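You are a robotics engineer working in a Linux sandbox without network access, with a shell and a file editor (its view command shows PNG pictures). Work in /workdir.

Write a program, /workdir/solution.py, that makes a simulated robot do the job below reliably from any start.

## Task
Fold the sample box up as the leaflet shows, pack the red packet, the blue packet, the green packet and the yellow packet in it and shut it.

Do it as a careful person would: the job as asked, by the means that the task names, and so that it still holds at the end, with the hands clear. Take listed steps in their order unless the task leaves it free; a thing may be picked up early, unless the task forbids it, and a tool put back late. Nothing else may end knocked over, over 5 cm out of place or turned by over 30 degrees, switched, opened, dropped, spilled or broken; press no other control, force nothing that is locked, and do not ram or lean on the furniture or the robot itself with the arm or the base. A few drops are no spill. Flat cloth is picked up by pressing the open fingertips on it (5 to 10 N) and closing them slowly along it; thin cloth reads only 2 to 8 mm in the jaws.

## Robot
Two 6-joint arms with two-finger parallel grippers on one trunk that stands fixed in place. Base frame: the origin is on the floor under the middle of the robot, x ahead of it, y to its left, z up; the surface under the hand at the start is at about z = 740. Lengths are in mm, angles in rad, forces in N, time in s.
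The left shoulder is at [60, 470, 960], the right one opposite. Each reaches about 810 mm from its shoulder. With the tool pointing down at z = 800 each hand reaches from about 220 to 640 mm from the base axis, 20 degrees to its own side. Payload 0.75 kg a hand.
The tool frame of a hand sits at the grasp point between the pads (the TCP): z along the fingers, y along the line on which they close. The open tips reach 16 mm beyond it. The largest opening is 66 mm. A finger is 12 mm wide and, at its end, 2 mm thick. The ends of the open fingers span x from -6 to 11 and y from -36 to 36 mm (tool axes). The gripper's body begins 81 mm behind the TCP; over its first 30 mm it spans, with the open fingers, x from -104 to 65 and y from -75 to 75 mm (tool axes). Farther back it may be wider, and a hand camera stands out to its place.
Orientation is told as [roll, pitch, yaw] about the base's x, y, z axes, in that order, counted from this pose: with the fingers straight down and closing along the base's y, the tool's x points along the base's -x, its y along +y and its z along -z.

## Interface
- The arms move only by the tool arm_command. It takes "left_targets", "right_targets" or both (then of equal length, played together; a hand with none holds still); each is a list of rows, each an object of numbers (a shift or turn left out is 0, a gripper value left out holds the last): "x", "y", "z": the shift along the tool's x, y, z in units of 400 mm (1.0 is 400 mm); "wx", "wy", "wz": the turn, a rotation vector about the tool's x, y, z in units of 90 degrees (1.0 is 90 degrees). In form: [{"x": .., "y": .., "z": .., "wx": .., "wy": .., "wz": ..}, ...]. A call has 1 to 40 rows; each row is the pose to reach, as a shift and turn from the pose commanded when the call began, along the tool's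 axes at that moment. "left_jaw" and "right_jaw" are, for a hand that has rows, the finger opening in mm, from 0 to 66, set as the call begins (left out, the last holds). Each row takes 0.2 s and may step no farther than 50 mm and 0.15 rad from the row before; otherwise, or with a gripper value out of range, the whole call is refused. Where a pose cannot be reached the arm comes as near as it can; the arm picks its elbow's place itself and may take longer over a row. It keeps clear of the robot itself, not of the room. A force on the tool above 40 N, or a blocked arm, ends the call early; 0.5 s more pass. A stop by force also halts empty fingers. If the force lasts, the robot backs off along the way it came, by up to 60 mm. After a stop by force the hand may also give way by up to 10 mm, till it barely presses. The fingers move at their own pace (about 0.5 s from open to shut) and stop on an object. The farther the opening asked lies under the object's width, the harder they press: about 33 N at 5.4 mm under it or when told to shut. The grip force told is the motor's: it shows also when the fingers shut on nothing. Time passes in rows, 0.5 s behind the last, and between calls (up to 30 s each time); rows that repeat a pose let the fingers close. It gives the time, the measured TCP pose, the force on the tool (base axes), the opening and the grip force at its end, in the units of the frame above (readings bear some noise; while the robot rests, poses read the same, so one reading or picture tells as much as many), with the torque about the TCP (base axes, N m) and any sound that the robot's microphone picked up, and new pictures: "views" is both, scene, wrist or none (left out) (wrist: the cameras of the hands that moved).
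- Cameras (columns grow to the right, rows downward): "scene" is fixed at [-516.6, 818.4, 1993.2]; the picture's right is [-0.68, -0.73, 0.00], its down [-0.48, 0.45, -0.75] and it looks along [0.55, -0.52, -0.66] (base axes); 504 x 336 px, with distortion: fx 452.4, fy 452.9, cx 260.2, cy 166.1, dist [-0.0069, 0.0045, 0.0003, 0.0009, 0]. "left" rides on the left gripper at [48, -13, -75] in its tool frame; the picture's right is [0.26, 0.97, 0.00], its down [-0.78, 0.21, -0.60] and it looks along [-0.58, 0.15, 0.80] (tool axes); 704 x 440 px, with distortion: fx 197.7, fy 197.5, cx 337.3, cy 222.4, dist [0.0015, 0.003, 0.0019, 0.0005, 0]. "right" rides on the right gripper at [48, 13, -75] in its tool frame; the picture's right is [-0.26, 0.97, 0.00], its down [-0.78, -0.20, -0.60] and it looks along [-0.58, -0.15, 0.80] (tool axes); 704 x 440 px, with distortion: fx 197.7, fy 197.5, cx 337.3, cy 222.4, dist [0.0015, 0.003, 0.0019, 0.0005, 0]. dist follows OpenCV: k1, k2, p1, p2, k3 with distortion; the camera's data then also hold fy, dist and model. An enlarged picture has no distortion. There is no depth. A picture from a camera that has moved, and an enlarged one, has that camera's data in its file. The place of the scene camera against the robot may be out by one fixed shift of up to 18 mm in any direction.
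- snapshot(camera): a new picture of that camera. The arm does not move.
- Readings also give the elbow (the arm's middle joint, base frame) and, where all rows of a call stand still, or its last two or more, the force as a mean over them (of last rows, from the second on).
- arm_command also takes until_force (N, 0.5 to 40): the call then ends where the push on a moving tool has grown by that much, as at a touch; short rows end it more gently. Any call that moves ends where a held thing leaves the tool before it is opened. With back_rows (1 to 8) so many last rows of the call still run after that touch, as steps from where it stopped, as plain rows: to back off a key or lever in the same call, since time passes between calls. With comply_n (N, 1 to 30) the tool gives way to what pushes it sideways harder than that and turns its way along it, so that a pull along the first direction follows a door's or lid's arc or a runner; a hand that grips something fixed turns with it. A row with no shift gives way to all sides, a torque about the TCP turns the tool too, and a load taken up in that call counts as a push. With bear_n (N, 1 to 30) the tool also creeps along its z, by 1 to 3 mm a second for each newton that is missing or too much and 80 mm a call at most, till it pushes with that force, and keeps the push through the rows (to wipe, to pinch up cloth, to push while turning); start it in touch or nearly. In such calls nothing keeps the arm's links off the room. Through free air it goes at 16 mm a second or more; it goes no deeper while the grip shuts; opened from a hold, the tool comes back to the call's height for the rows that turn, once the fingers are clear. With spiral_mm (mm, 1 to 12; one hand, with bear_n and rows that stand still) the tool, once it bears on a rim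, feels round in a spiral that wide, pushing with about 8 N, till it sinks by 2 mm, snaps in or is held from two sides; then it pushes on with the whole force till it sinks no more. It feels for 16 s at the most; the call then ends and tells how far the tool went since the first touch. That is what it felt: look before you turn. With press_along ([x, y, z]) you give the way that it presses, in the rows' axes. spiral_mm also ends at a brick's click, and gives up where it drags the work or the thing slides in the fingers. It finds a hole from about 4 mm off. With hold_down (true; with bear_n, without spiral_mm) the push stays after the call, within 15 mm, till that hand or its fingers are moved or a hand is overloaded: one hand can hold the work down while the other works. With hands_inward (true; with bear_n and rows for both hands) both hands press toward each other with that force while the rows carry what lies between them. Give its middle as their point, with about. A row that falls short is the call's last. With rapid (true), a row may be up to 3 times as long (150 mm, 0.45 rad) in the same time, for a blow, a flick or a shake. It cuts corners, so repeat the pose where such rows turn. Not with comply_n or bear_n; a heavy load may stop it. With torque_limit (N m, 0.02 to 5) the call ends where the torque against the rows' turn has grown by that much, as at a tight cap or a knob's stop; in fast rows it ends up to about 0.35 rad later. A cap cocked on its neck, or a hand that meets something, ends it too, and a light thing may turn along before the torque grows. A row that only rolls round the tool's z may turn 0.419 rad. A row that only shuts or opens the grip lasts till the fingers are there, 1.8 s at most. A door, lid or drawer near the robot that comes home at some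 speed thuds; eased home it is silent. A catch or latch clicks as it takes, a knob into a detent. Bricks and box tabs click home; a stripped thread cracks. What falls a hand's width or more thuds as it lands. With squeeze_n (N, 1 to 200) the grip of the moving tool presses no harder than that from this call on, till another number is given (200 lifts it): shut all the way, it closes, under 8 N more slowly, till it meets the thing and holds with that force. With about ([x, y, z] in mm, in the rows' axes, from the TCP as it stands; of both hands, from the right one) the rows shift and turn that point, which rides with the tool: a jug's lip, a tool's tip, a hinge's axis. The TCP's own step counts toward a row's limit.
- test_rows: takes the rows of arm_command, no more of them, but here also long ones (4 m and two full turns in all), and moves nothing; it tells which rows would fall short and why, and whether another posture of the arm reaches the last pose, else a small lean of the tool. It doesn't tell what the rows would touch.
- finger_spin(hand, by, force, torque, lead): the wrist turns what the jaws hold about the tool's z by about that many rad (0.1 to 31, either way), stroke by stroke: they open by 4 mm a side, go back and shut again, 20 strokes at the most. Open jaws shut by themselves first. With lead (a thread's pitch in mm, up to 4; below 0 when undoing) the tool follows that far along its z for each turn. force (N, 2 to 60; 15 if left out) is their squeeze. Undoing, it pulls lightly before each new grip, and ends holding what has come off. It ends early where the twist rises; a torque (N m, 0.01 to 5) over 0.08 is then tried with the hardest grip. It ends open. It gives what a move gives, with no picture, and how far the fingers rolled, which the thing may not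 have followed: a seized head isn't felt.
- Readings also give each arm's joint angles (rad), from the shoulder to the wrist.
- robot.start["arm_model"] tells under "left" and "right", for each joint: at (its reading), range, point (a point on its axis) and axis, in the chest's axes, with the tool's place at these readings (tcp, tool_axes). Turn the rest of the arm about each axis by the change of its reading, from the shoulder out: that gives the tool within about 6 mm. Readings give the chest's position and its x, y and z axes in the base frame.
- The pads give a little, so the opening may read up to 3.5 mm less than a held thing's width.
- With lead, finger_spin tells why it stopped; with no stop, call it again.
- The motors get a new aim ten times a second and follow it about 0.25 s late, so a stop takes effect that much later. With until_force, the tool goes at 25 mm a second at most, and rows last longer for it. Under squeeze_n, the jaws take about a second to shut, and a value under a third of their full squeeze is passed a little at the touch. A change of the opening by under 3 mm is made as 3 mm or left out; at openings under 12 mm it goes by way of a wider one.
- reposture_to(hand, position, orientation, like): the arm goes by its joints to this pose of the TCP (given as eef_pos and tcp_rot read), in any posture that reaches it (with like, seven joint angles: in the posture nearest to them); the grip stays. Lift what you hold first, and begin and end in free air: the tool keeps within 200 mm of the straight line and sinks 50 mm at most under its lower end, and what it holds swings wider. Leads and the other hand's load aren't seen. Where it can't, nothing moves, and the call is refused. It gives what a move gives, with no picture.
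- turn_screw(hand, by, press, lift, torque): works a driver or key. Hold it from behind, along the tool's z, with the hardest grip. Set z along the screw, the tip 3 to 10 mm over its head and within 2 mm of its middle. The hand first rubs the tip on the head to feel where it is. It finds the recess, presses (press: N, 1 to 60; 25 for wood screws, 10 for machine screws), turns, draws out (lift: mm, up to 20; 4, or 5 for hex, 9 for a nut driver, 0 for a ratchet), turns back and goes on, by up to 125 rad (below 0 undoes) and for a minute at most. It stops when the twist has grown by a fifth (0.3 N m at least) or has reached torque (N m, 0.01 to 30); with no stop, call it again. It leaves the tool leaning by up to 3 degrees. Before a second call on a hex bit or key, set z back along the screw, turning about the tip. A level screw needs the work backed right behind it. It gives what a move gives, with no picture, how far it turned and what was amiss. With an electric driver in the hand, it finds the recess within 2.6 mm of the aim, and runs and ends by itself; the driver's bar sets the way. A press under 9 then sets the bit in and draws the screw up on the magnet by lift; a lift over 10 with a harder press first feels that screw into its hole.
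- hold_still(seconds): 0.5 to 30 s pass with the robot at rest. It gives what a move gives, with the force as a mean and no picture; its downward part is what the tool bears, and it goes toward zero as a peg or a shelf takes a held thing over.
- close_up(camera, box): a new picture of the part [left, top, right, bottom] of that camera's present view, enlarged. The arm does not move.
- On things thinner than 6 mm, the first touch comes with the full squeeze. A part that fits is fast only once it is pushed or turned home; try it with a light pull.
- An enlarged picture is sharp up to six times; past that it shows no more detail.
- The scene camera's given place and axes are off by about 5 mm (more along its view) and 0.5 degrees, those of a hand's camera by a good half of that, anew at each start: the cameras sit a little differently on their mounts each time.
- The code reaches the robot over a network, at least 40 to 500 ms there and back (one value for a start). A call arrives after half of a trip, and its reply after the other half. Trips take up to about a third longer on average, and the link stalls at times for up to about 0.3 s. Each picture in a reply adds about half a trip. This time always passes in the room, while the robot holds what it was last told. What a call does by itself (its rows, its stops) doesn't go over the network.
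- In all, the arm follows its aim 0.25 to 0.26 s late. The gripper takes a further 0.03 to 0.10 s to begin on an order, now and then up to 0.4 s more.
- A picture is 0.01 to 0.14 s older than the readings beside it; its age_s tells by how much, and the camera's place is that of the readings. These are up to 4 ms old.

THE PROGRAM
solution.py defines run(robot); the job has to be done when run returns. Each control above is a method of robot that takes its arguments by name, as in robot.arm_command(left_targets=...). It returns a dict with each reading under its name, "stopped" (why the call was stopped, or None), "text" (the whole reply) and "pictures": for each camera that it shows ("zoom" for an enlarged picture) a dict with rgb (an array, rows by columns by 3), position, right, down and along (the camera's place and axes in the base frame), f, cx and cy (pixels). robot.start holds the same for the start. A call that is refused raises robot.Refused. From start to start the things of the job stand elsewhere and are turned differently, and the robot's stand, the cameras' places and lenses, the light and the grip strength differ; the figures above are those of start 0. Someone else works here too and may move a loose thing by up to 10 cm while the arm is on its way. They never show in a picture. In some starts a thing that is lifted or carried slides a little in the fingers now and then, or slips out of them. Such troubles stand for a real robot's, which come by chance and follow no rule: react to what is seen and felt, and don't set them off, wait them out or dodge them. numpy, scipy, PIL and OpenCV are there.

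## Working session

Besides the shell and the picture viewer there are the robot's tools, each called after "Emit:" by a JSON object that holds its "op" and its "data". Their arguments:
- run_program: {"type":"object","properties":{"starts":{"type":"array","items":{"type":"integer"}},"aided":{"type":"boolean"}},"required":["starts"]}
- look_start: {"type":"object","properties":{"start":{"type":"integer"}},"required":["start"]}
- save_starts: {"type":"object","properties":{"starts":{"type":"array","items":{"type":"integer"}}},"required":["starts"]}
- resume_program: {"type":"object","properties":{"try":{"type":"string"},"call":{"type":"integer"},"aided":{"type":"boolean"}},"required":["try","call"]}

Start 0 reads:
t: 0.0
left_eef_pos: [349.3, 48.2, 965.7]
left_tcp_rot: [0.019, 0.014, -0.005]
left_force: [-0.4, -0.5, -0.4]
left_torque: [0.01, -0.02, -0.03]
left_width: 66.0
left_grip_force: 0.1
left_joint angles: [0.969, 0.59, 0.0, 1.018, 0.0, 1.559, 0.963]
left_elbow: [183.2, 292.0, 1175.9]
right_eef_pos: [372.8, -284.2, 967.0]
right_tcp_rot: [-0.009, 0.016, 0.002]
right_force: [0.2, 0.6, -0.4]
right_torque: [0.02, -0.05, 0.01]
right_width: 66.0
right_grip_force: 0.2
right_joint angles: [0.536, 0.072, 0.0, 1.798, 0.0, 1.292, 0.532]
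right_elbow: [129.1, -428.9, 1254.9]
chest position: [0.0, -0.1, 960.0]
chest axes: [[1.0, -0.0004, 0.0], [0.0004, 1.0, 0.0], [0.0, 0.0, 1.0]]
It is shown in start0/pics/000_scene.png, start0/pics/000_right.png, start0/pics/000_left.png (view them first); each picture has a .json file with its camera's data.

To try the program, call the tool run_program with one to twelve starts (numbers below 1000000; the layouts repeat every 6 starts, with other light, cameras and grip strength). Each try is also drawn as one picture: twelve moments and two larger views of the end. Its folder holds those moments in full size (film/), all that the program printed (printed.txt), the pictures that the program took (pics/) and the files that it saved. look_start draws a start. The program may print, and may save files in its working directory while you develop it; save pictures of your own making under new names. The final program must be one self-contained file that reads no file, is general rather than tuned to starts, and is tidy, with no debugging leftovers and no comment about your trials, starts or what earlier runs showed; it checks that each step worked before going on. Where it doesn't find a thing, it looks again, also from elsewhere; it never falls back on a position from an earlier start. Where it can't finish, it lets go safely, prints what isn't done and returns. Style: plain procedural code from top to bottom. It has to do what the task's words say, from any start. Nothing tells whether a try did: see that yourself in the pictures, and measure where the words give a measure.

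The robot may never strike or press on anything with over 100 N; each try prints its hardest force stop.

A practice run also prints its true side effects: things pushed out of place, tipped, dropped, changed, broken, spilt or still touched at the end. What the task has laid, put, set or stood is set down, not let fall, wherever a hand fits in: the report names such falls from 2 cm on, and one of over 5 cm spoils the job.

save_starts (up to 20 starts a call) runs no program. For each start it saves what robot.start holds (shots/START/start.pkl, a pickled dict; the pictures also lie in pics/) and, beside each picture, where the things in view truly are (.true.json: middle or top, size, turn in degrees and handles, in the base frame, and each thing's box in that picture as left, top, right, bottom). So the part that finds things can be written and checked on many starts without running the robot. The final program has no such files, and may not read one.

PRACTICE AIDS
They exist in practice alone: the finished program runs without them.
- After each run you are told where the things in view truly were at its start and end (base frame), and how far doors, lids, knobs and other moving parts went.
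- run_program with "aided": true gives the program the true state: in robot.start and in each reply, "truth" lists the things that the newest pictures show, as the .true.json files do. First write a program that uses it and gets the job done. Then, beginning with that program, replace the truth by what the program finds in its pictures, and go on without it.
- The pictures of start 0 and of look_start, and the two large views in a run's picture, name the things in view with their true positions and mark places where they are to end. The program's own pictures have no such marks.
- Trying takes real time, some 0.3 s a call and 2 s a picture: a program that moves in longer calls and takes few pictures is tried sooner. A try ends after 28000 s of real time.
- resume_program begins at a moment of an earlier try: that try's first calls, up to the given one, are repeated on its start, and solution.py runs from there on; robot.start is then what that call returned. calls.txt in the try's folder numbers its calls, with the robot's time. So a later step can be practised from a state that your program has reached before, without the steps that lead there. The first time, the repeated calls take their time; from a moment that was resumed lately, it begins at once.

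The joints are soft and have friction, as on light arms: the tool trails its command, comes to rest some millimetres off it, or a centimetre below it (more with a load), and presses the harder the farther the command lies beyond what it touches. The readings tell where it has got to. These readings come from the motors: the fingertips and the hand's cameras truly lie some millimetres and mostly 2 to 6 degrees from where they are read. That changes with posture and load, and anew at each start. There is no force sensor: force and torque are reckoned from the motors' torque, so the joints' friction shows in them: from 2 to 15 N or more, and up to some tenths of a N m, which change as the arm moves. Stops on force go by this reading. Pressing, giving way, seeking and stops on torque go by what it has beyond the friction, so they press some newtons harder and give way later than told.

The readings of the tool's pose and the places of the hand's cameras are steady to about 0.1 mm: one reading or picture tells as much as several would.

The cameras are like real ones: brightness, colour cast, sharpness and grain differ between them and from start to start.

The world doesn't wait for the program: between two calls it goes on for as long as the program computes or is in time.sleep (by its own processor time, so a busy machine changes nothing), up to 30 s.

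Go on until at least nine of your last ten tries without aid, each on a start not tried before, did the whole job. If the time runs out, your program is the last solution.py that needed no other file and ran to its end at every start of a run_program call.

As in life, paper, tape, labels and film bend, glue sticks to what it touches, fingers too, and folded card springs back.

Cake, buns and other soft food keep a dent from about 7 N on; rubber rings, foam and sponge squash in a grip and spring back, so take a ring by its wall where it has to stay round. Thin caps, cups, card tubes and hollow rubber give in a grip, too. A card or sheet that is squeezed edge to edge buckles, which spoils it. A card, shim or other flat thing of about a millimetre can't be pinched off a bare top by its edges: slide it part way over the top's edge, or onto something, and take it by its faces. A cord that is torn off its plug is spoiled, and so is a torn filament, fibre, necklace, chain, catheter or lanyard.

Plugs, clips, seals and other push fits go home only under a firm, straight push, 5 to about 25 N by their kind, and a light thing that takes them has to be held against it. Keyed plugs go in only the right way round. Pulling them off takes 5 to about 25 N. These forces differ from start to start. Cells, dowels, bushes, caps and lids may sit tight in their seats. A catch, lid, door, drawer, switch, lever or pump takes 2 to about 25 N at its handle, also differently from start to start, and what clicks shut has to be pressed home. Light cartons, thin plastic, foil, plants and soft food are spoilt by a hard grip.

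```bash
cd /workdir && ls -laR . | head -50 && cat start0/pics/*.json
```

```text
.:
total 16
drwxr-xr-x  4 agent agent 4096 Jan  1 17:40 .
drwxr-xr-x 22 root  root  4096 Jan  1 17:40 ..
drwxr-xr-x  2 agent agent 4096 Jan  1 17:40 pics
drwxr-xr-x  3 agent agent 4096 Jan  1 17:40 start0

./pics:
total 8
drwxr-xr-x 2 agent agent 4096 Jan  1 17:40 .
drwxr-xr-x 4 agent agent 4096 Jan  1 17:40 ..

./start0:
total 12
drwxr-xr-x 3 agent agent 4096 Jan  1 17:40 .
drwxr-xr-x 4 agent agent 4096 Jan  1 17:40 ..
drwxr-xr-x 2 agent agent 4096 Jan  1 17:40 pics

./start0/pics:
total 1128
drwxr-xr-x 2 agent agent   4096 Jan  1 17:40 .
drwxr-xr-x 3 agent agent   4096 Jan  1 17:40 ..
-rw-r--r-- 1 agent agent    270 Jan  1  1970 000_left.json
-rw-r--r-- 1 agent agent 394852 Jan  1  1970 000_left.png
-rw-r--r-- 1 agent agent    273 Jan  1  1970 000_right.json
-rw-r--r-- 1 agent agent 470952 Jan  1  1970 000_right.png
-rw-r--r-- 1 agent agent    274 Jan  1  1970 000_scene.json
-rw-r--r-- 1 agent agent 262613 Jan  1  1970 000_scene.png
{"position": [302.6, 34.4, 1042.0], "right": [-0.2495, 0.9681, 0.0212], "down": [0.7848, 0.1893, 0.5901], "along": [0.5673, 0.1639, -0.807], "f": 197.7, "cx": 337.3, "cy": 222.4, "fy": 197.5, "dist": [0.0015, 0.003, 0.0019, 0.0005, 0], "model": "radial", "age_s": 0.091}{"position": [326.0, -271.5, 1042.7], "right": [0.2541, 0.9671, -0.014], "down": [0.7851, -0.1978, 0.587], "along": [0.5649, -0.1602, -0.8095], "f": 197.7, "cx": 337.3, "cy": 222.4, "fy": 197.5, "dist": [0.0015, 0.003, 0.0019, 0.0005, 0], "model": "radial", "age_s": 0.084}{"position": [-516.6, 818.4, 1993.2], "right": [-0.6834, -0.7301, 0.0], "down": [-0.4799, 0.4492, -0.7536], "along": [0.5502, -0.515, -0.6573], "f": 452.4, "cx": 260.2, "cy": 166.1, "fy": 452.9, "dist": [-0.0069, 0.0045, 0.0003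, 0.0009, 0], "model": "radial", "age_s": 0.08}
```

View /workdir/start0/pics/000_scene.png

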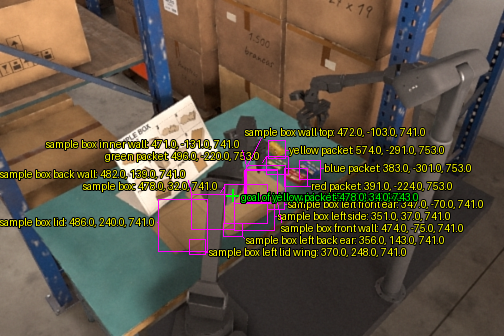

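View /workdir/start0/pics/000_right.png

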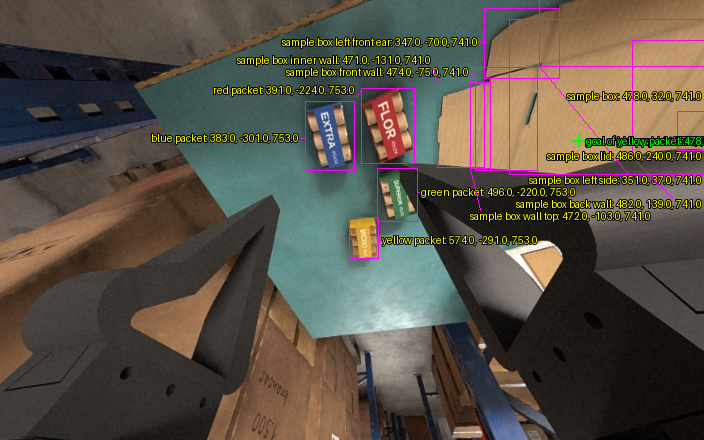

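View /workdir/start0/pics/000_left.png

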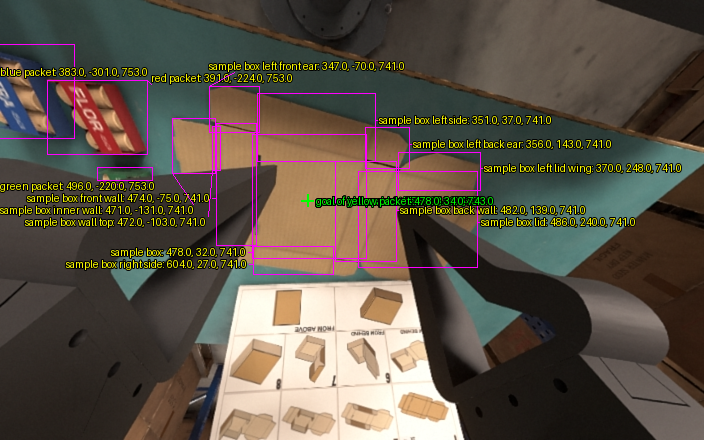

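Emit:
{"op": "save_starts", "data": {"starts": [0,1,2,3,4,5,6,7,8,9,10,11]}}

```text
shots/0: start.pkl, pics/000_scene.true.json, pics/000_right.true.json, pics/000_left.true.json
shots/1: start.pkl, pics/000_scene.true.json, pics/000_right.true.json, pics/000_left.true.json
shots/2: start.pkl, pics/000_scene.true.json, pics/000_right.true.json, pics/000_left.true.json
shots/3: start.pkl, pics/000_scene.true.json, pics/000_right.true.json, pics/000_left.true.json
shots/4: start.pkl, pics/000_scene.true.json, pics/000_right.true.json, pics/000_left.true.json
shots/5: start.pkl, pics/000_scene.true.json, pics/000_right.true.json, pics/000_left.true.json
shots/6: start.pkl, pics/000_scene.true.json, pics/000_right.true.json, pics/000_left.true.json
shots/7: start.pkl, pics/000_scene.true.json, pics/000_right.true.json, pics/000_left.true.json
shots/8: start.pkl, pics/000_scene.true.json, pics/000_right.true.json, pics/000_left.true.json
shots/9: start.pkl, pics/000_scene.true.json, pics/000_right.true.json, pics/000_left.true.json
shots/10: start.pkl, pics/000_scene.true.json, pics/000_right.true.json, pics/000_left.true.json
shots/11: start.pkl, pics/000_scene.true.json, pics/000_right.true.json, pics/000_left.true.json
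```

Emit:
{"op": "look_start", "data": {"start": 1}}

```text
t: 0.0
left_eef_pos: [352.1, 24.6, 1001.8]
left_tcp_rot: [0.023, 0.014, -0.005]
left_force: [0.9, -0.7, 0.4]
left_torque: [0.0, 0.02, -0.03]
left_width: 65.9
left_grip_force: 0.1
left_joint angles: [0.991, 0.723, 0.0, 0.661, 0.0, 1.784, 0.984]
left_elbow: [192.9, 267.0, 1145.8]
right_eef_pos: [415.6, -347.8, 1018.6]
right_tcp_rot: [-0.007, 0.017, 0.002]
right_force: [0.0, -0.7, -0.3]
right_torque: [0.03, 0.0, 0.02]
right_width: 65.9
right_grip_force: 0.0
right_joint angles: [0.332, 0.077, 0.0, 1.614, 0.0, 1.47, 0.328]
right_elbow: [137.9, -442.9, 1255.1]
chest position: [0.1, 0.1, 960.1]
chest axes: [[1.0, -0.0004, 0.0], [0.0004, 1.0, 0.0], [0.0, 0.0, 1.0]]
pictures: runs/002_start1/pics/000_scene.png, runs/002_start1/pics/000_right.png, runs/002_start1/pics/000_left.png
```

```bash
cd /workdir && ls -R shots/0 runs; python3 -c "
import json
for c in ['scene','left','right']:
    d=json.load(open(f'shots/0/pics/000_{c}.true.json'))
    print(c, type(d))
    for x in (d if isinstance(d,list) else d.items()): print(x)
"; python3 -c "
import pickle
d=pickle.load(open('shots/0/start.pkl','rb'))
for k,v in d.items():
    if k=='pictures':
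        for c,p in v.items(): print(c,{kk:(vv if kk!='rgb' else vv.shape) for kk,vv in p.items()})
    else: print(k,repr(v))
"; nproc; free -g; python3 --version; pip list 2>/dev/null
```

```text
runs:
002_start1

runs/002_start1:
pics

runs/002_start1/pics:
000_left.json
000_left.png
000_right.json
000_right.png
000_scene.json
000_scene.png

shots/0:
pics
start.pkl

shots/0/pics:
000_left.json
000_left.png
000_left.true.json
000_right.json
000_right.png
000_right.true.json
000_scene.json
000_scene.png
000_scene.true.json
scene <class 'dict'>
('time_s', 0.0)
('things', [{'name': 'sample box', 'centre': [478.0, 32.0, 741.0], 'size': [203.0, 163.0, 3.0], 'yaw': -2.0, 'tilt': 0, 'foot_top_z': [740.0, 743.0], 'box': [224, 184, 267, 223]}, {'name': 'red packet', 'centre': [391.0, -224.0, 753.0], 'size': [76.0, 47.0, 26.0], 'yaw': 9.0, 'tilt': 0, 'foot_top_z': [740.0, 766.0], 'box': [284, 168, 307, 186]}, {'name': 'sample box inside', 'top': [478.0, 34.0, 743.0], 'size': [176.0, 126.0], 'yaw': -2.0}, {'name': 'blue packet', 'centre': [383.0, -301.0, 753.0], 'size': [76.0, 47.0, 26.0], 'yaw': -2.0, 'tilt': 0, 'foot_top_z': [740.0, 766.0], 'box': [299, 160, 320, 179]}, {'name': 'green packet', 'centre': [496.0, -220.0, 753.0], 'size': [76.0, 47.0, 26.0], 'yaw': 4.0, 'tilt': 0, 'foot_top_z': [740.0, 766.0], 'box': [266, 156, 288, 174]}, {'name': 'yellow packet', 'centre': [574.0, -291.0, 753.0], 'size': [76.0, 47.0, 26.0], 'yaw': -6.0, 'tilt': 0, 'foot_top_z': [740.0, 766.0], 'box': [268, 140, 285, 158]}, {'name': 'sample box left side', 'centre': [351.0, 37.0, 741.0], 'moves': 'turns', 'axis': [0.04, 1.0, 0.0], 'pivot': [376.0, 36.0, 741.0], 'now': 0.0, 'shut_open': [90.0, 0.0], 'box': [234, 203, 274, 230]}, {'name': 'sample box left back ear', 'centre': [356.0, 143.0, 741.0],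 'handles': [[367.0, 164.0, 741.0]], 'moves': 'turns', 'axis': [1.0, -0.04, 0.0], 'pivot': [354.0, 115.0, 741.0], 'now': 0.0, 'shut_open': [90.0, 0.0], 'box': [223, 223, 242, 236]}, {'name': 'sample box left front ear', 'centre': [347.0, -70.0, 741.0], 'handles': [[356.0, -93.0, 741.0]], 'moves': 'turns', 'axis': [-1.0, 0.04, 0.0], 'pivot': [348.0, -41.0, 741.0], 'now': -0.0, 'shut_open': [90.0, 0.0], 'box': [267, 195, 284, 209]}, {'name': 'sample box back wall', 'centre': [482.0, 139.0, 741.0], 'moves': 'turns', 'axis': [1.0, -0.04, 0.0], 'pivot': [481.0, 114.0, 741.0], 'now': -0.0, 'shut_open': [90.0, 0.0], 'box': [191, 194, 234, 229]}, {'name': 'sample box front wall', 'centre': [474.0, -75.0, 741.0], 'moves': 'turns', 'axis': [-1.0, 0.04, 0.0], 'pivot': [475.0, -49.0, 741.0], 'now': -0.0, 'shut_open': [90.0, 0.0], 'box': [244, 170, 277, 202]}, {'name': 'sample box inner wall', 'centre': [471.0, -131.0, 741.0], 'handles': [[471.0, -147.0, 741.0]], 'moves': 'turns', 'axis': [-1.0, 0.04, 0.0], 'pivot': [472.0, -106.0, 741.0], 'now': -0.0, 'shut_open': [90.0, 0.0], 'box': [246, 165, 285, 195]}, {'name': 'sample box left lid wing', 'centre': [370.0, 248.0, 741.0], 'handles': [[356.0, 260.0, 741.0]], 'moves': 'turns', 'axis': [0.04, 1.0, 0.0], 'pivot': [389.0, 244.0, 741.0], 'now': 0.0, 'shut_open': [90.0, 0.0], 'box': [189, 239, 205, 254]}, {'name': 'sample box wall top', 'centre': [472.0, -103.0, 741.0], 'moves': 'turns', 'axis': [-1.0, 0.04, 0.0], 'pivot': [473.0, -99.0, 741.0], 'now': -0.0, 'shut_open': [90.0, 0.0], 'box': [245, 169, 277, 195]}, {'name': 'sample box lid', 'centre': [486.0, 240.0, 741.0], 'moves': 'turns', 'axis': [1.0, -0.04, 0.0], 'pivot': [483.0, 164.0, 741.0], 'now': 0.0, 'shut_open': [90.0, 0.0], 'box': [158, 199, 207, 251]}, {'name': 'sample box right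 side', 'centre': [604.0, 27.0, 741.0], 'moves': 'turns', 'axis': [-0.04, -1.0, 0.0], 'pivot': [579.0, 28.0, 741.0], 'now': 0.0, 'shut_open': [90.0, 0.0]}])
left <class 'dict'>
('time_s', 0.0)
('things', [{'name': 'sample box', 'centre': [478.0, 32.0, 741.0], 'size': [203.0, 163.0, 3.0], 'yaw': -2.0, 'tilt': 0, 'foot_top_z': [740.0, 743.0], 'box': [252, 134, 366, 258]}, {'name': 'red packet', 'centre': [391.0, -224.0, 753.0], 'size': [76.0, 47.0, 26.0], 'yaw': 9.0, 'tilt': 0, 'foot_top_z': [740.0, 766.0], 'box': [47, 80, 147, 154]}, {'name': 'sample box inside', 'top': [478.0, 34.0, 743.0], 'size': [176.0, 126.0], 'yaw': -2.0}, {'name': 'blue packet', 'centre': [383.0, -301.0, 753.0], 'size': [76.0, 47.0, 26.0], 'yaw': -2.0, 'tilt': 0, 'foot_top_z': [740.0, 766.0], 'box': [-36, 44, 74, 138]}, {'name': 'green packet', 'centre': [496.0, -220.0, 753.0], 'size': [76.0, 47.0, 26.0], 'yaw': 4.0, 'tilt': 0, 'foot_top_z': [740.0, 766.0], 'box': [97, 167, 152, 180]}, {'name': 'yellow packet', 'centre': [574.0, -291.0, 753.0], 'size': [76.0, 47.0, 26.0], 'yaw': -6.0, 'tilt': 0, 'foot_top_z': [740.0, 766.0]}, {'name': 'sample box left side', 'centre': [351.0, 37.0, 741.0], 'moves': 'turns', 'axis': [0.04, 1.0, 0.0], 'pivot': [376.0, 36.0, 741.0], 'now': 0.0, 'shut_open': [90.0, 0.0], 'box': [257, 93, 375, 161]}, {'name': 'sample box left back ear', 'centre': [356.0, 143.0, 741.0], 'handles': [[367.0, 164.0, 741.0]], 'moves': 'turns', 'axis': [1.0, -0.04, 0.0], 'pivot': [354.0, 115.0, 741.0], 'now': 0.0, 'shut_open': [90.0, 0.0], 'box': [365, 127, 409, 168]}, {'name': 'sample box left front ear', 'centre': [347.0, -70.0, 741.0], 'handles': [[356.0, -93.0, 741.0]], 'moves': 'turns', 'axis': [-1.0, 0.04, 0.0], 'pivot': [348.0, -41.0, 741.0], 'now': -0.0, 'shut_open': [90.0, 0.0], 'box':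 [209, 86, 259, 132]}, {'name': 'sample box back wall', 'centre': [482.0, 139.0, 741.0], 'moves': 'turns', 'axis': [1.0, -0.04, 0.0], 'pivot': [481.0, 114.0, 741.0], 'now': -0.0, 'shut_open': [90.0, 0.0], 'box': [335, 161, 396, 261]}, {'name': 'sample box front wall', 'centre': [474.0, -75.0, 741.0], 'moves': 'turns', 'axis': [-1.0, 0.04, 0.0], 'pivot': [475.0, -49.0, 741.0], 'now': -0.0, 'shut_open': [90.0, 0.0], 'box': [216, 123, 256, 245]}, {'name': 'sample box inner wall', 'centre': [471.0, -131.0, 741.0], 'handles': [[471.0, -147.0, 741.0]], 'moves': 'turns', 'axis': [-1.0, 0.04, 0.0], 'pivot': [472.0, -106.0, 741.0], 'now': -0.0, 'shut_open': [90.0, 0.0], 'box': [172, 118, 215, 173]}, {'name': 'sample box left lid wing', 'centre': [370.0, 248.0, 741.0], 'handles': [[356.0, 260.0, 741.0]], 'moves': 'turns', 'axis': [0.04, 1.0, 0.0], 'pivot': [389.0, 244.0, 741.0], 'now': 0.0, 'shut_open': [90.0, 0.0], 'box': [398, 152, 480, 190]}, {'name': 'sample box wall top', 'centre': [472.0, -103.0, 741.0], 'moves': 'turns', 'axis': [-1.0, 0.04, 0.0], 'pivot': [473.0, -99.0, 741.0], 'now': -0.0, 'shut_open': [90.0, 0.0], 'box': [212, 126, 220, 170]}, {'name': 'sample box lid', 'centre': [486.0, 240.0, 741.0], 'moves': 'turns', 'axis': [1.0, -0.04, 0.0], 'pivot': [483.0, 164.0, 741.0], 'now': 0.0, 'shut_open': [90.0, 0.0], 'box': [358, 171, 477, 267]}, {'name': 'sample box right side', 'centre': [604.0, 27.0, 741.0], 'moves': 'turns', 'axis': [-0.04, -1.0, 0.0], 'pivot': [579.0, 28.0, 741.0], 'now': 0.0, 'shut_open': [90.0, 0.0], 'box': [253, 246, 333, 274]}])
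right <class 'dict'>
('time_s', 0.0)
('things', [{'name': 'sample box', 'centre': [478.0, 32.0, 741.0], 'size': [203.0, 163.0, 3.0], 'yaw': -2.0, 'tilt': 0, 'foot_top_z': [740.0, 743.0], 'box': [509, 19, 714, 174]}, {'name': 'red packet', 'centre': [391.0, -224.0, 753.0], 'size': [76.0, 47.0, 26.0], 'yaw': 9.0, 'tilt': 0, 'foot_top_z': [740.0, 766.0], 'box': [361, 88, 414, 163]}, {'name': 'sample box inside', 'top': [478.0, 34.0, 743.0], 'size': [176.0, 126.0], 'yaw': -2.0}, {'name': 'blue packet', 'centre': [383.0, -301.0, 753.0], 'size': [76.0, 47.0, 26.0], 'yaw': -2.0, 'tilt': 0, 'foot_top_z': [740.0, 766.0], 'box': [305, 101, 354, 170]}, {'name': 'green packet', 'centre': [496.0, -220.0, 753.0], 'size': [76.0, 47.0, 26.0], 'yaw': 4.0, 'tilt': 0, 'foot_top_z': [740.0, 766.0], 'box': [377, 168, 417, 221]}, {'name': 'yellow packet', 'centre': [574.0, -291.0, 753.0], 'size': [76.0, 47.0, 26.0], 'yaw': -6.0, 'tilt': 0, 'foot_top_z': [740.0, 766.0], 'box': [349, 217, 378, 258]}, {'name': 'sample box left side', 'centre': [351.0, 37.0, 741.0], 'moves': 'turns', 'axis': [0.04, 1.0, 0.0], 'pivot': [376.0, 36.0, 741.0], 'now': 0.0, 'shut_open': [90.0, 0.0], 'box': [539, -14, 717, 66]}, {'name': 'sample box left back ear', 'centre': [356.0, 143.0, 741.0], 'handles': [[367.0, 164.0, 741.0]], 'moves': 'turns', 'axis': [1.0, -0.04, 0.0], 'pivot': [354.0, 115.0, 741.0], 'now': 0.0, 'shut_open': [90.0, 0.0]}, {'name': 'sample box left front ear', 'centre': [347.0, -70.0, 741.0], 'handles': [[356.0, -93.0, 741.0]], 'moves': 'turns', 'axis': [-1.0, 0.04, 0.0], 'pivot': [348.0, -41.0, 741.0], 'now': -0.0, 'shut_open': [90.0, 0.0], 'box': [484, 8, 559, 78]}, {'name': 'sample box back wall', 'centre': [482.0, 139.0, 741.0], 'moves': 'turns', 'axis': [1.0, -0.04, 0.0], 'pivot': [481.0, 114.0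, 741.0], 'now': -0.0, 'shut_open': [90.0, 0.0], 'box': [632, 40, 713, 157]}, {'name': 'sample box front wall', 'centre': [474.0, -75.0, 741.0], 'moves': 'turns', 'axis': [-1.0, 0.04, 0.0], 'pivot': [475.0, -49.0, 741.0], 'now': -0.0, 'shut_open': [90.0, 0.0], 'box': [475, 67, 537, 170]}, {'name': 'sample box inner wall', 'centre': [471.0, -131.0, 741.0], 'handles': [[471.0, -147.0, 741.0]], 'moves': 'turns', 'axis': [-1.0, 0.04, 0.0], 'pivot': [472.0, -106.0, 741.0], 'now': -0.0, 'shut_open': [90.0, 0.0], 'box': [437, 83, 484, 167]}, {'name': 'sample box left lid wing', 'centre': [370.0, 248.0, 741.0], 'handles': [[356.0, 260.0, 741.0]], 'moves': 'turns', 'axis': [0.04, 1.0, 0.0], 'pivot': [389.0, 244.0, 741.0], 'now': 0.0, 'shut_open': [90.0, 0.0]}, {'name': 'sample box wall top', 'centre': [472.0, -103.0, 741.0], 'moves': 'turns', 'axis': [-1.0, 0.04, 0.0], 'pivot': [473.0, -99.0, 741.0], 'now': -0.0, 'shut_open': [90.0, 0.0], 'box': [470, 82, 490, 168]}, {'name': 'sample box lid', 'centre': [486.0, 240.0, 741.0], 'moves': 'turns', 'axis': [1.0, -0.04, 0.0], 'pivot': [483.0, 164.0, 741.0], 'now': 0.0, 'shut_open': [90.0, 0.0], 'box': [677, 111, 709, 150]}, {'name': 'sample box right side', 'centre': [604.0, 27.0, 741.0], 'moves': 'turns', 'axis': [-0.04, -1.0, 0.0], 'pivot': [579.0, 28.0, 741.0], 'now': 0.0, 'shut_open': [90.0, 0.0]}])
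stopped None
text 't: 0.0\nleft_eef_pos: [349.3, 48.2, 965.7]\nleft_tcp_rot: [0.019, 0.014, -0.005]\nleft_force: [-0.4, -0.5, -0.4]\nleft_torque: [0.01, -0.02, -0.03]\nleft_width: 66.0\nleft_grip_force: 0.1\nleft_joint angles: [0.969, 0.59, 0.0, 1.018, 0.0, 1.559, 0.963]\nleft_elbow: [183.2, 292.0, 1175.9]\nright_eef_pos: [372.8, -284.2, 967.0]\nright_tcp_rot: [-0.009, 0.016, 0.002]\nright_force: [0.2, 0.6, -0.4]\nright_torque: [0.02, -0.05, 0.01]\nright_width: 66.0\nright_grip_force: 0.2\nright_joint angles: [0.536, 0.072, 0.0, 1.798, 0.0, 1.292, 0.532]\nright_elbow: [129.1, -428.9, 1254.9]\nchest position: [0.0, -0.1, 960.0]\nchest axes: [[1.0, -0.0004, 0.0], [0.0004, 1.0, 0.0], [0.0, 0.0, 1.0]]'
t 0.0
left_eef_pos [349.3, 48.2, 965.7]
left_tcp_rot [0.019, 0.014, -0.005]
left_force [-0.4, -0.5, -0.4]
left_torque [0.01, -0.02, -0.03]
left_width 66.0
left_grip_force 0.1
left_joint angles [0.969, 0.59, 0.0, 1.018, 0.0, 1.559, 0.963]
left_elbow [183.2, 292.0, 1175.9]
right_eef_pos [372.8, -284.2, 967.0]
right_tcp_rot [-0.009, 0.016, 0.002]
right_force [0.2, 0.6, -0.4]
right_torque [0.02, -0.05, 0.01]
right_width 66.0
right_grip_force 0.2
right_joint angles [0.536, 0.072, 0.0, 1.798, 0.0, 1.292, 0.532]
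right_elbow [129.1, -428.9, 1254.9]
chest position [0.0, -0.1, 960.0]
chest axes [[1.0, -0.0004, 0.0], [0.0004, 1.0, 0.0], [0.0, 0.0, 1.0]]
scene {'position': array([-516.6,  818.4, 1993.2]), 'right': array([-0.6834, -0.7301,  0.    ]), 'down': array([-0.4799,  0.4492, -0.7536]), 'along': array([ 0.5502, -0.515 , -0.6573]), 'f': 452.4, 'cx': 260.2, 'cy': 166.1, 'fy': 452.9, 'dist': array([-0.0069,  0.0045,  0.0003,  0.0009,  0.    ]), 'model': 'radial', 'age_s': 0.08, 'rgb': (336, 504, 3)}
right {'position': array([ 326. , -271.5, 1042.7]), 'right': array([ 0.2541,  0.9671, -0.014 ]), 'down': array([ 0.7851, -0.1978,  0.587 ]), 'along': array([ 0.5649, -0.1602, -0.8095]), 'f': 197.7, 'cx': 337.3, 'cy': 222.4, 'fy': 197.5, 'dist': array([0.0015, 0.003 , 0.0019, 0.0005, 0.    ]), 'model': 'radial', 'age_s': 0.084, 'rgb': (440, 704, 3)}
left {'position': array([ 302.6,   34.4, 1042. ]), 'right': array([-0.2495,  0.9681,  0.0212]), 'down': array([0.7848, 0.1893, 0.5901]), 'along': array([ 0.5673,  0.1639, -0.807 ]), 'f': 197.7, 'cx': 337.3, 'cy': 222.4, 'fy': 197.5, 'dist': array([0.0015, 0.003 , 0.0019, 0.0005, 0.    ]), 'model': 'radial', 'age_s': 0.091, 'rgb': (440, 704, 3)}
arm_model {'left': {'at': [0.96918, 0.58957, 0.0, 1.017, 0.00035, 1.55893, 0.96342], 'range': [[-3.05433, 3.05433], [-1.81514, 1.22173], [0.0, 0.0], [0.03491, 3.10669], [-3.05433, 3.05433], [-1.8326, 2.19911], [-3.05433, 3.05433]], 'point': [[60.0, 470.0, -48.0], [60.0, 470.0, 0.0], [60.0, 470.0, 0.0], [182.4, 291.7, 216.2], [295.5, 126.9, 209.1], [352.1, 44.5, 205.5], [350.6, 46.5, 100.8]], 'axis': [[0.0, 0.0, -1.0], [0.8245, 0.5659, 0.0], [0.0, 0.0, 0.0], [0.8245, 0.5659, 0.0], [-0.5656, 0.8239, 0.0358], [0.8245, 0.5659, -0.0003], [0.0138, -0.0196, 0.9997]], 'slides': [False, False, False, False, False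, False, False], 'tcp': [349.4, 48.4, 5.8], 'tool_axes': [[-0.9999, 0.0048, 0.0131], [0.0051, 0.9998, 0.0195], [-0.013, 0.0196, -0.9997]]}, 'right': {'at': [0.53599, 0.07156, 0.0, 1.79769, 0.0, 1.29085, 0.53233], 'range': [[-3.05433, 3.05433], [-1.81514, 1.22173], [0.0, 0.0], [0.03491, 3.10669], [-3.05433, 3.05433], [-1.8326, 2.19911], [-3.05433, 3.05433]], 'point': [[60.0, -470.0, -48.0], [60.0, -470.0, 0.0], [60.0, -470.0, 0.0], [129.5, -428.7, 295.0], [293.8, -331.1, 236.2], [376.0, -282.3, 206.8], [374.4, -283.2, 102.1]], 'axis': [[0.0, 0.0, 1.0], [-0.5107, 0.8597, 0.0], [0.0, 0.0, 0.0], [-0.5107, 0.8597, 0.0], [0.8218, 0.4882, -0.2939], [-0.5107, 0.8597, 0.0], [-0.0159, -0.0094, -0.9998]], 'slides': [False, False, False, False, False, False, False], 'tcp': [372.9, -284.1, 7.1], 'tool_axes': [[-0.9999, -0.0029, 0.0151], [-0.003, 1.0, -0.0093], [-0.0151, -0.0094, -0.9998]]}}
2
               total        used        free      shared  buff/cache   available
Mem:               3           0           3           0           0           3
Swap:              0           0           0
Python 3.13.15
```

View /workdir/runs/002_start1/pics/000_left.png

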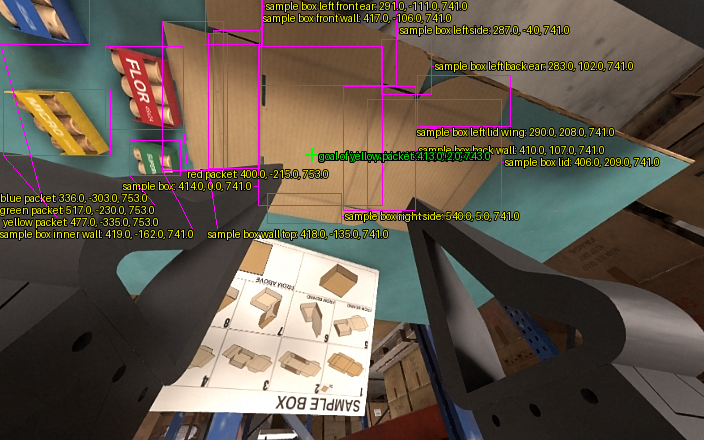

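View /workdir/runs/002_start1/pics/000_scene.png

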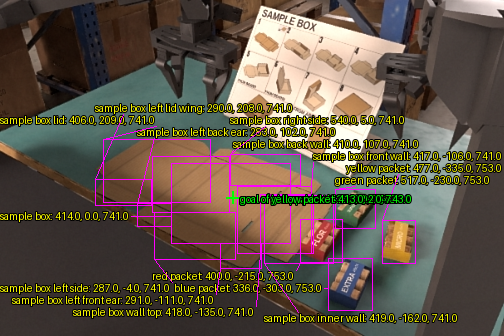

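```bash
cd /workdir && mkdir -p dev && cat > dev/montage.py <<'E'
import pickle, numpy as np, json
from PIL import Image
rows=[]
for s in range(12):
    d=pickle.load(open(f'shots/{s}/start.pkl','rb'))
    P=d['pictures']
    sc=P['scene']['rgb']; 
    print(s, sc.shape, P['scene']['position'], P['scene']['f'], P['left']['rgb'].shape, P['left']['f'],P['left']['dist'], d['left_eef_pos'], d['right_eef_pos'], d['arm_model']['left']['point'][1], d['chest position'])
    T={}
    for c in ['scene','left','right']:
        for t in json.load(open(f'shots/{s}/pics/000_{c}.true.json'))['things']: T[t['name']]=t
    for n,t in T.items():
        if 'packet' in n or n in('sample box','sample box inside') or 'leaf' in n: print('   ',n,t.get('centre',t.get('top')),t['size'],t['yaw'])
    print('   ',sorted(n[11:] for n in T if n.startswith('sample box ')))
    rows.append(np.array(Image.fromarray(sc).resize((660,440))))
m=np.vstack([np.hstack(rows[i:i+3]) for i in range(0,12,3)])
Image.fromarray(m).save('dev/m.png')
E
python3 dev/montage.py
```

```text
0 (336, 504, 3) [-516.6  818.4 1993.2] 452.4 (440, 704, 3) 197.7 [0.0015 0.003  0.0019 0.0005 0.    ] [349.3, 48.2, 965.7] [372.8, -284.2, 967.0] [60.0, 470.0, 0.0] [0.0, -0.1, 960.0]
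    sample box [478.0, 32.0, 741.0] [203.0, 163.0, 3.0] -2.0
    red packet [391.0, -224.0, 753.0] [76.0, 47.0, 26.0] 9.0
    sample box inside [478.0, 34.0, 743.0] [176.0, 126.0] -2.0
    blue packet [383.0, -301.0, 753.0] [76.0, 47.0, 26.0] -2.0
    green packet [496.0, -220.0, 753.0] [76.0, 47.0, 26.0] 4.0
    yellow packet [574.0, -291.0, 753.0] [76.0, 47.0, 26.0] -6.0
    ['back wall', 'front wall', 'inner wall', 'inside', 'left back ear', 'left front ear', 'left lid wing', 'left side', 'lid', 'right side', 'wall top']
1 (336, 504, 3) [-175.9 -462.2 1348.7] 452.4 (440, 704, 3) 197.7 [0.0015 0.003  0.0019 0.0005 0.    ] [352.1, 24.6, 1001.8] [415.6, -347.8, 1018.6] [60.0, 470.0, 0.0] [0.1, 0.1, 960.1]
    sample box [414.0, 0.0, 741.0] [203.0, 163.0, 3.0] 2.0
    red packet [400.0, -215.0, 753.0] [76.0, 47.0, 26.0] 3.0
    sample box inside [413.0, 2.0, 743.0] [176.0, 126.0] 2.0
    blue packet [336.0, -303.0, 753.0] [76.0, 47.0, 26.0] 5.0
    green packet [517.0, -230.0, 753.0] [76.0, 47.0, 26.0] -2.0
    yellow packet [477.0, -335.0, 753.0] [76.0, 47.0, 26.0] 14.0
    ['back wall', 'front wall', 'inner wall', 'inside', 'left back ear', 'left front ear', 'left lid wing', 'left side', 'lid', 'right side', 'wall top']
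2 (336, 504, 3) [ 361.8  513.3 1582.8] 304.4 (440, 704, 3) 197.7 [0.0015 0.003  0.0019 0.0005 0.    ] [352.5, 8.5, 973.6] [409.7, -311.2, 1003.5] [60.0, 470.0, 0.0] [-0.1, -0.0, 960.1]
    sample box [459.0, 32.0, 741.0] [203.0, 163.0, 3.0] 0.0
    red packet [394.0, -263.0, 753.0] [76.0, 47.0, 26.0] 4.0
    sample box inside [459.0, 34.0, 743.0] [176.0, 126.0] 0.0
    blue packet [415.0, -341.0, 753.0] [76.0, 47.0, 26.0] -5.0
    green packet [582.0, -241.0, 753.0] [76.0, 47.0, 26.0] 7.0
    yellow packet [524.0, -324.0, 753.0] [76.0, 47.0, 26.0] 4.0
    ['back wall', 'front wall', 'inner wall', 'inside', 'left back ear', 'left front ear', 'left lid wing', 'left side', 'right front ear', 'right side', 'wall top']
3 (336, 504, 3) [ 337.5  642.1 1468.1] 343.5 (440, 704, 3) 197.7 [0.0015 0.003  0.0019 0.0005 0.    ] [287.8, -9.0, 979.6] [394.2, -384.7, 1039.7] [60.0, 470.0, 0.0] [-0.2, -0.0, 960.1]
    sample box [424.0, -20.0, 741.0] [203.0, 163.0, 3.0] -6.0
    red packet [396.0, -264.0, 753.0] [76.0, 47.0, 26.0] -5.0
    sample box inside [424.0, -19.0, 743.0] [176.0, 126.0] -6.0
    blue packet [323.0, -343.0, 753.0] [76.0, 47.0, 26.0] 10.0
    green packet [527.0, -253.0, 753.0] [76.0, 47.0, 26.0] 28.0
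    yellow packet [515.0, -344.0, 753.0] [76.0, 47.0, 26.0] 9.0
    ['back wall', 'front wall', 'inner wall', 'inside', 'left back ear', 'left front ear', 'left lid wing', 'left side', 'lid', 'right side', 'wall top']
4 (336, 504, 3) [ 459.7 -817.5 1589.7] 452.4 (440, 704, 3) 197.7 [0.0015 0.003  0.0019 0.0005 0.    ] [341.0, 241.7, 1037.6] [283.7, -49.1, 1042.9] [60.0, 470.0, 0.0] [0.0, 0.1, 960.1]
    sample box [369.0, 242.0, 741.0] [203.0, 163.0, 3.0] 43.0
    red packet [400.0, -16.0, 753.0] [76.0, 47.0, 26.0] 22.0
    sample box inside [368.0, 243.0, 743.0] [176.0, 126.0] 43.0
    blue packet [493.0, -61.0, 753.0] [76.0, 47.0, 26.0] 70.0
    green packet [516.0, 71.0, 753.0] [76.0, 47.0, 26.0] 43.0
    yellow packet [564.0, 16.0, 753.0] [76.0, 47.0, 26.0] 44.0
    ['back wall', 'front wall', 'inner wall', 'inside', 'left back ear', 'left front ear', 'left side', 'lid', 'right back ear', 'right side', 'wall top']
5 (336, 504, 3) [ 229.2  686.  1385.2] 330.0 (440, 704, 3) 197.7 [0.0015 0.003  0.0019 0.0005 0.    ] [350.5, 39.0, 963.8] [428.5, -383.0, 1066.8] [60.0, 470.0, 0.0] [-0.0, 0.1, 960.0]
    sample box [434.0, 31.0, 741.0] [203.0, 163.0, 3.0] 5.0
    red packet [390.0, -234.0, 753.0] [76.0, 47.0, 26.0] 2.0
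    sample box inside [434.0, 33.0, 743.0] [176.0, 126.0] 5.0
    blue packet [394.0, -327.0, 753.0] [76.0, 47.0, 26.0] -23.0
    green packet [519.0, -279.0, 753.0] [76.0, 47.0, 26.0] 6.0
    yellow packet [525.0, -378.0, 753.0] [76.0, 47.0, 26.0] 19.0
    ['back wall', 'front wall', 'inner wall', 'inside', 'left back ear', 'left front ear', 'left lid wing', 'left side', 'lid', 'right side', 'wall top']
6 (336, 504, 3) [-319.   805.2 2144.4] 452.4 (440, 704, 3) 197.7 [0.0015 0.003  0.0019 0.0005 0.    ] [347.5, 59.7, 979.7] [404.1, -322.7, 1044.9] [60.0, 470.0, 0.0] [-0.1, -0.3, 960.0]
    sample box [478.0, 32.0, 741.0] [203.0, 163.0, 3.0] -2.0
    red packet [391.0, -224.0, 753.0] [76.0, 47.0, 26.0] 9.0
    sample box inside [478.0, 34.0, 743.0] [176.0, 126.0] -2.0
    blue packet [383.0, -301.0, 753.0] [76.0, 47.0, 26.0] -2.0
    green packet [496.0, -220.0, 753.0] [76.0, 47.0, 26.0] 4.0
    yellow packet [574.0, -291.0, 753.0] [76.0, 47.0, 26.0] -6.0
    ['back wall', 'front wall', 'inner wall', 'inside', 'left back ear', 'left front ear', 'left lid wing', 'left side', 'lid', 'right side', 'wall top']
7 (336, 504, 3) [ 315.9  655.6 1402.8] 326.8 (440, 704, 3) 197.7 [0.0015 0.003  0.0019 0.0005 0.    ] [287.9, -0.0, 941.3] [417.1, -355.9, 1026.1] [60.0, 470.0, 0.0] [0.2, -0.1, 959.9]
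    sample box [414.0, 0.0, 741.0] [203.0, 163.0, 3.0] 2.0
    red packet [400.0, -215.0, 753.0] [76.0, 47.0, 26.0] 3.0
    sample box inside [413.0, 2.0, 743.0] [176.0, 126.0] 2.0
    blue packet [336.0, -303.0, 753.0] [76.0, 47.0, 26.0] 5.0
    green packet [517.0, -230.0, 753.0] [76.0, 47.0, 26.0] -2.0
    yellow packet [477.0, -335.0, 753.0] [76.0, 47.0, 26.0] 14.0
    ['back wall', 'front wall', 'inner wall', 'inside', 'left back ear', 'left front ear', 'left lid wing', 'left side', 'lid', 'right side', 'wall top']
8 (336, 504, 3) [ 340.   736.5 1315.2] 343.4 (440, 704, 3) 197.7 [0.0015 0.003  0.0019 0.0005 0.    ] [288.3, 5.7, 941.6] [347.8, -302.5, 993.7] [60.0, 470.0, 0.0] [-0.1, 0.1, 960.0]
    sample box [459.0, 32.0, 741.0] [203.0, 163.0, 3.0] 0.0
    red packet [394.0, -263.0, 753.0] [76.0, 47.0, 26.0] 4.0
    sample box inside [459.0, 34.0, 743.0] [176.0, 126.0] 0.0
    blue packet [415.0, -341.0, 753.0] [76.0, 47.0, 26.0] -5.0
    green packet [582.0, -241.0, 753.0] [76.0, 47.0, 26.0] 7.0
    yellow packet [524.0, -324.0, 753.0] [76.0, 47.0, 26.0] 4.0
    ['back wall', 'front wall', 'inner wall', 'inside', 'left back ear', 'left front ear', 'left lid wing', 'left side', 'lid', 'right side', 'wall top']
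9 (336, 504, 3) [ 380.1  656.2 1451.5] 343.4 (440, 704, 3) 197.7 [0.0015 0.003  0.0019 0.0005 0.    ] [287.7, 3.9, 941.9] [394.9, -392.6, 1053.7] [60.0, 470.0, 0.0] [-0.1, -0.2, 960.1]
    sample box [424.0, -20.0, 741.0] [203.0, 163.0, 3.0] -6.0
    red packet [395.0, -264.0, 753.0] [76.0, 47.0, 26.0] -5.0
    sample box inside [424.0, -19.0, 743.0] [176.0, 126.0] -6.0
    blue packet [323.0, -343.0, 753.0] [76.0, 47.0, 26.0] 10.0
    green packet [527.0, -254.0, 753.0] [76.0, 47.0, 26.0] 28.0
    yellow packet [514.0, -344.0, 753.0] [76.0, 47.0, 26.0] 9.0
    ['back wall', 'front wall', 'inner wall', 'inside', 'left back ear', 'left front ear', 'left lid wing', 'left side', 'lid', 'right side', 'wall top']
10 (336, 504, 3) [ 468.4 -306.2 1610.4] 381.0 (440, 704, 3) 197.7 [0.0015 0.003  0.0019 0.0005 0.    ] [378.8, 301.0, 1028.1] [285.5, -37.4, 1041.2] [60.0, 470.0, 0.0] [0.1, -0.0, 960.1]
    sample box [369.0, 242.0, 741.0] [203.0, 163.0, 3.0] 43.0
    red packet [400.0, -16.0, 753.0] [76.0, 47.0, 26.0] 22.0
    sample box inside [368.0, 243.0, 743.0] [176.0, 126.0] 43.0
    blue packet [493.0, -61.0, 753.0] [76.0, 47.0, 26.0] 70.0
    green packet [516.0, 71.0, 753.0] [76.0, 47.0, 26.0] 43.0
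    yellow packet [564.0, 16.0, 753.0] [76.0, 47.0, 26.0] 44.0
    leaflet [546.0, 482.0, 873.0] [420.0, 193.0, 265.0] -43.0
    ['back wall', 'front wall', 'inside', 'left front ear', 'left side', 'lid', 'right back ear', 'right front ear', 'right side', 'wall top']
11 (336, 504, 3) [  25.1 -442.1 1579.5] 390.5 (440, 704, 3) 197.7 [0.0015 0.003  0.0019 0.0005 0.    ] [351.9, 28.7, 1002.3] [431.9, -412.0, 1074.4] [60.0, 470.0, 0.0] [-0.1, -0.1, 959.9]
    sample box [434.0, 31.0, 741.0] [203.0, 163.0, 3.0] 5.0
    red packet [390.0, -234.0, 753.0] [76.0, 47.0, 26.0] 2.0
    sample box inside [434.0, 33.0, 743.0] [176.0, 126.0] 5.0
    blue packet [394.0, -327.0, 753.0] [76.0, 47.0, 26.0] -23.0
    green packet [519.0, -279.0, 753.0] [76.0, 47.0, 26.0] 6.0
    yellow packet [525.0, -378.0, 753.0] [76.0, 47.0, 26.0] 19.0
    ['back wall', 'front wall', 'inner wall', 'inside', 'left back ear', 'left front ear', 'left lid wing', 'left side', 'lid', 'right side', 'wall top']
```

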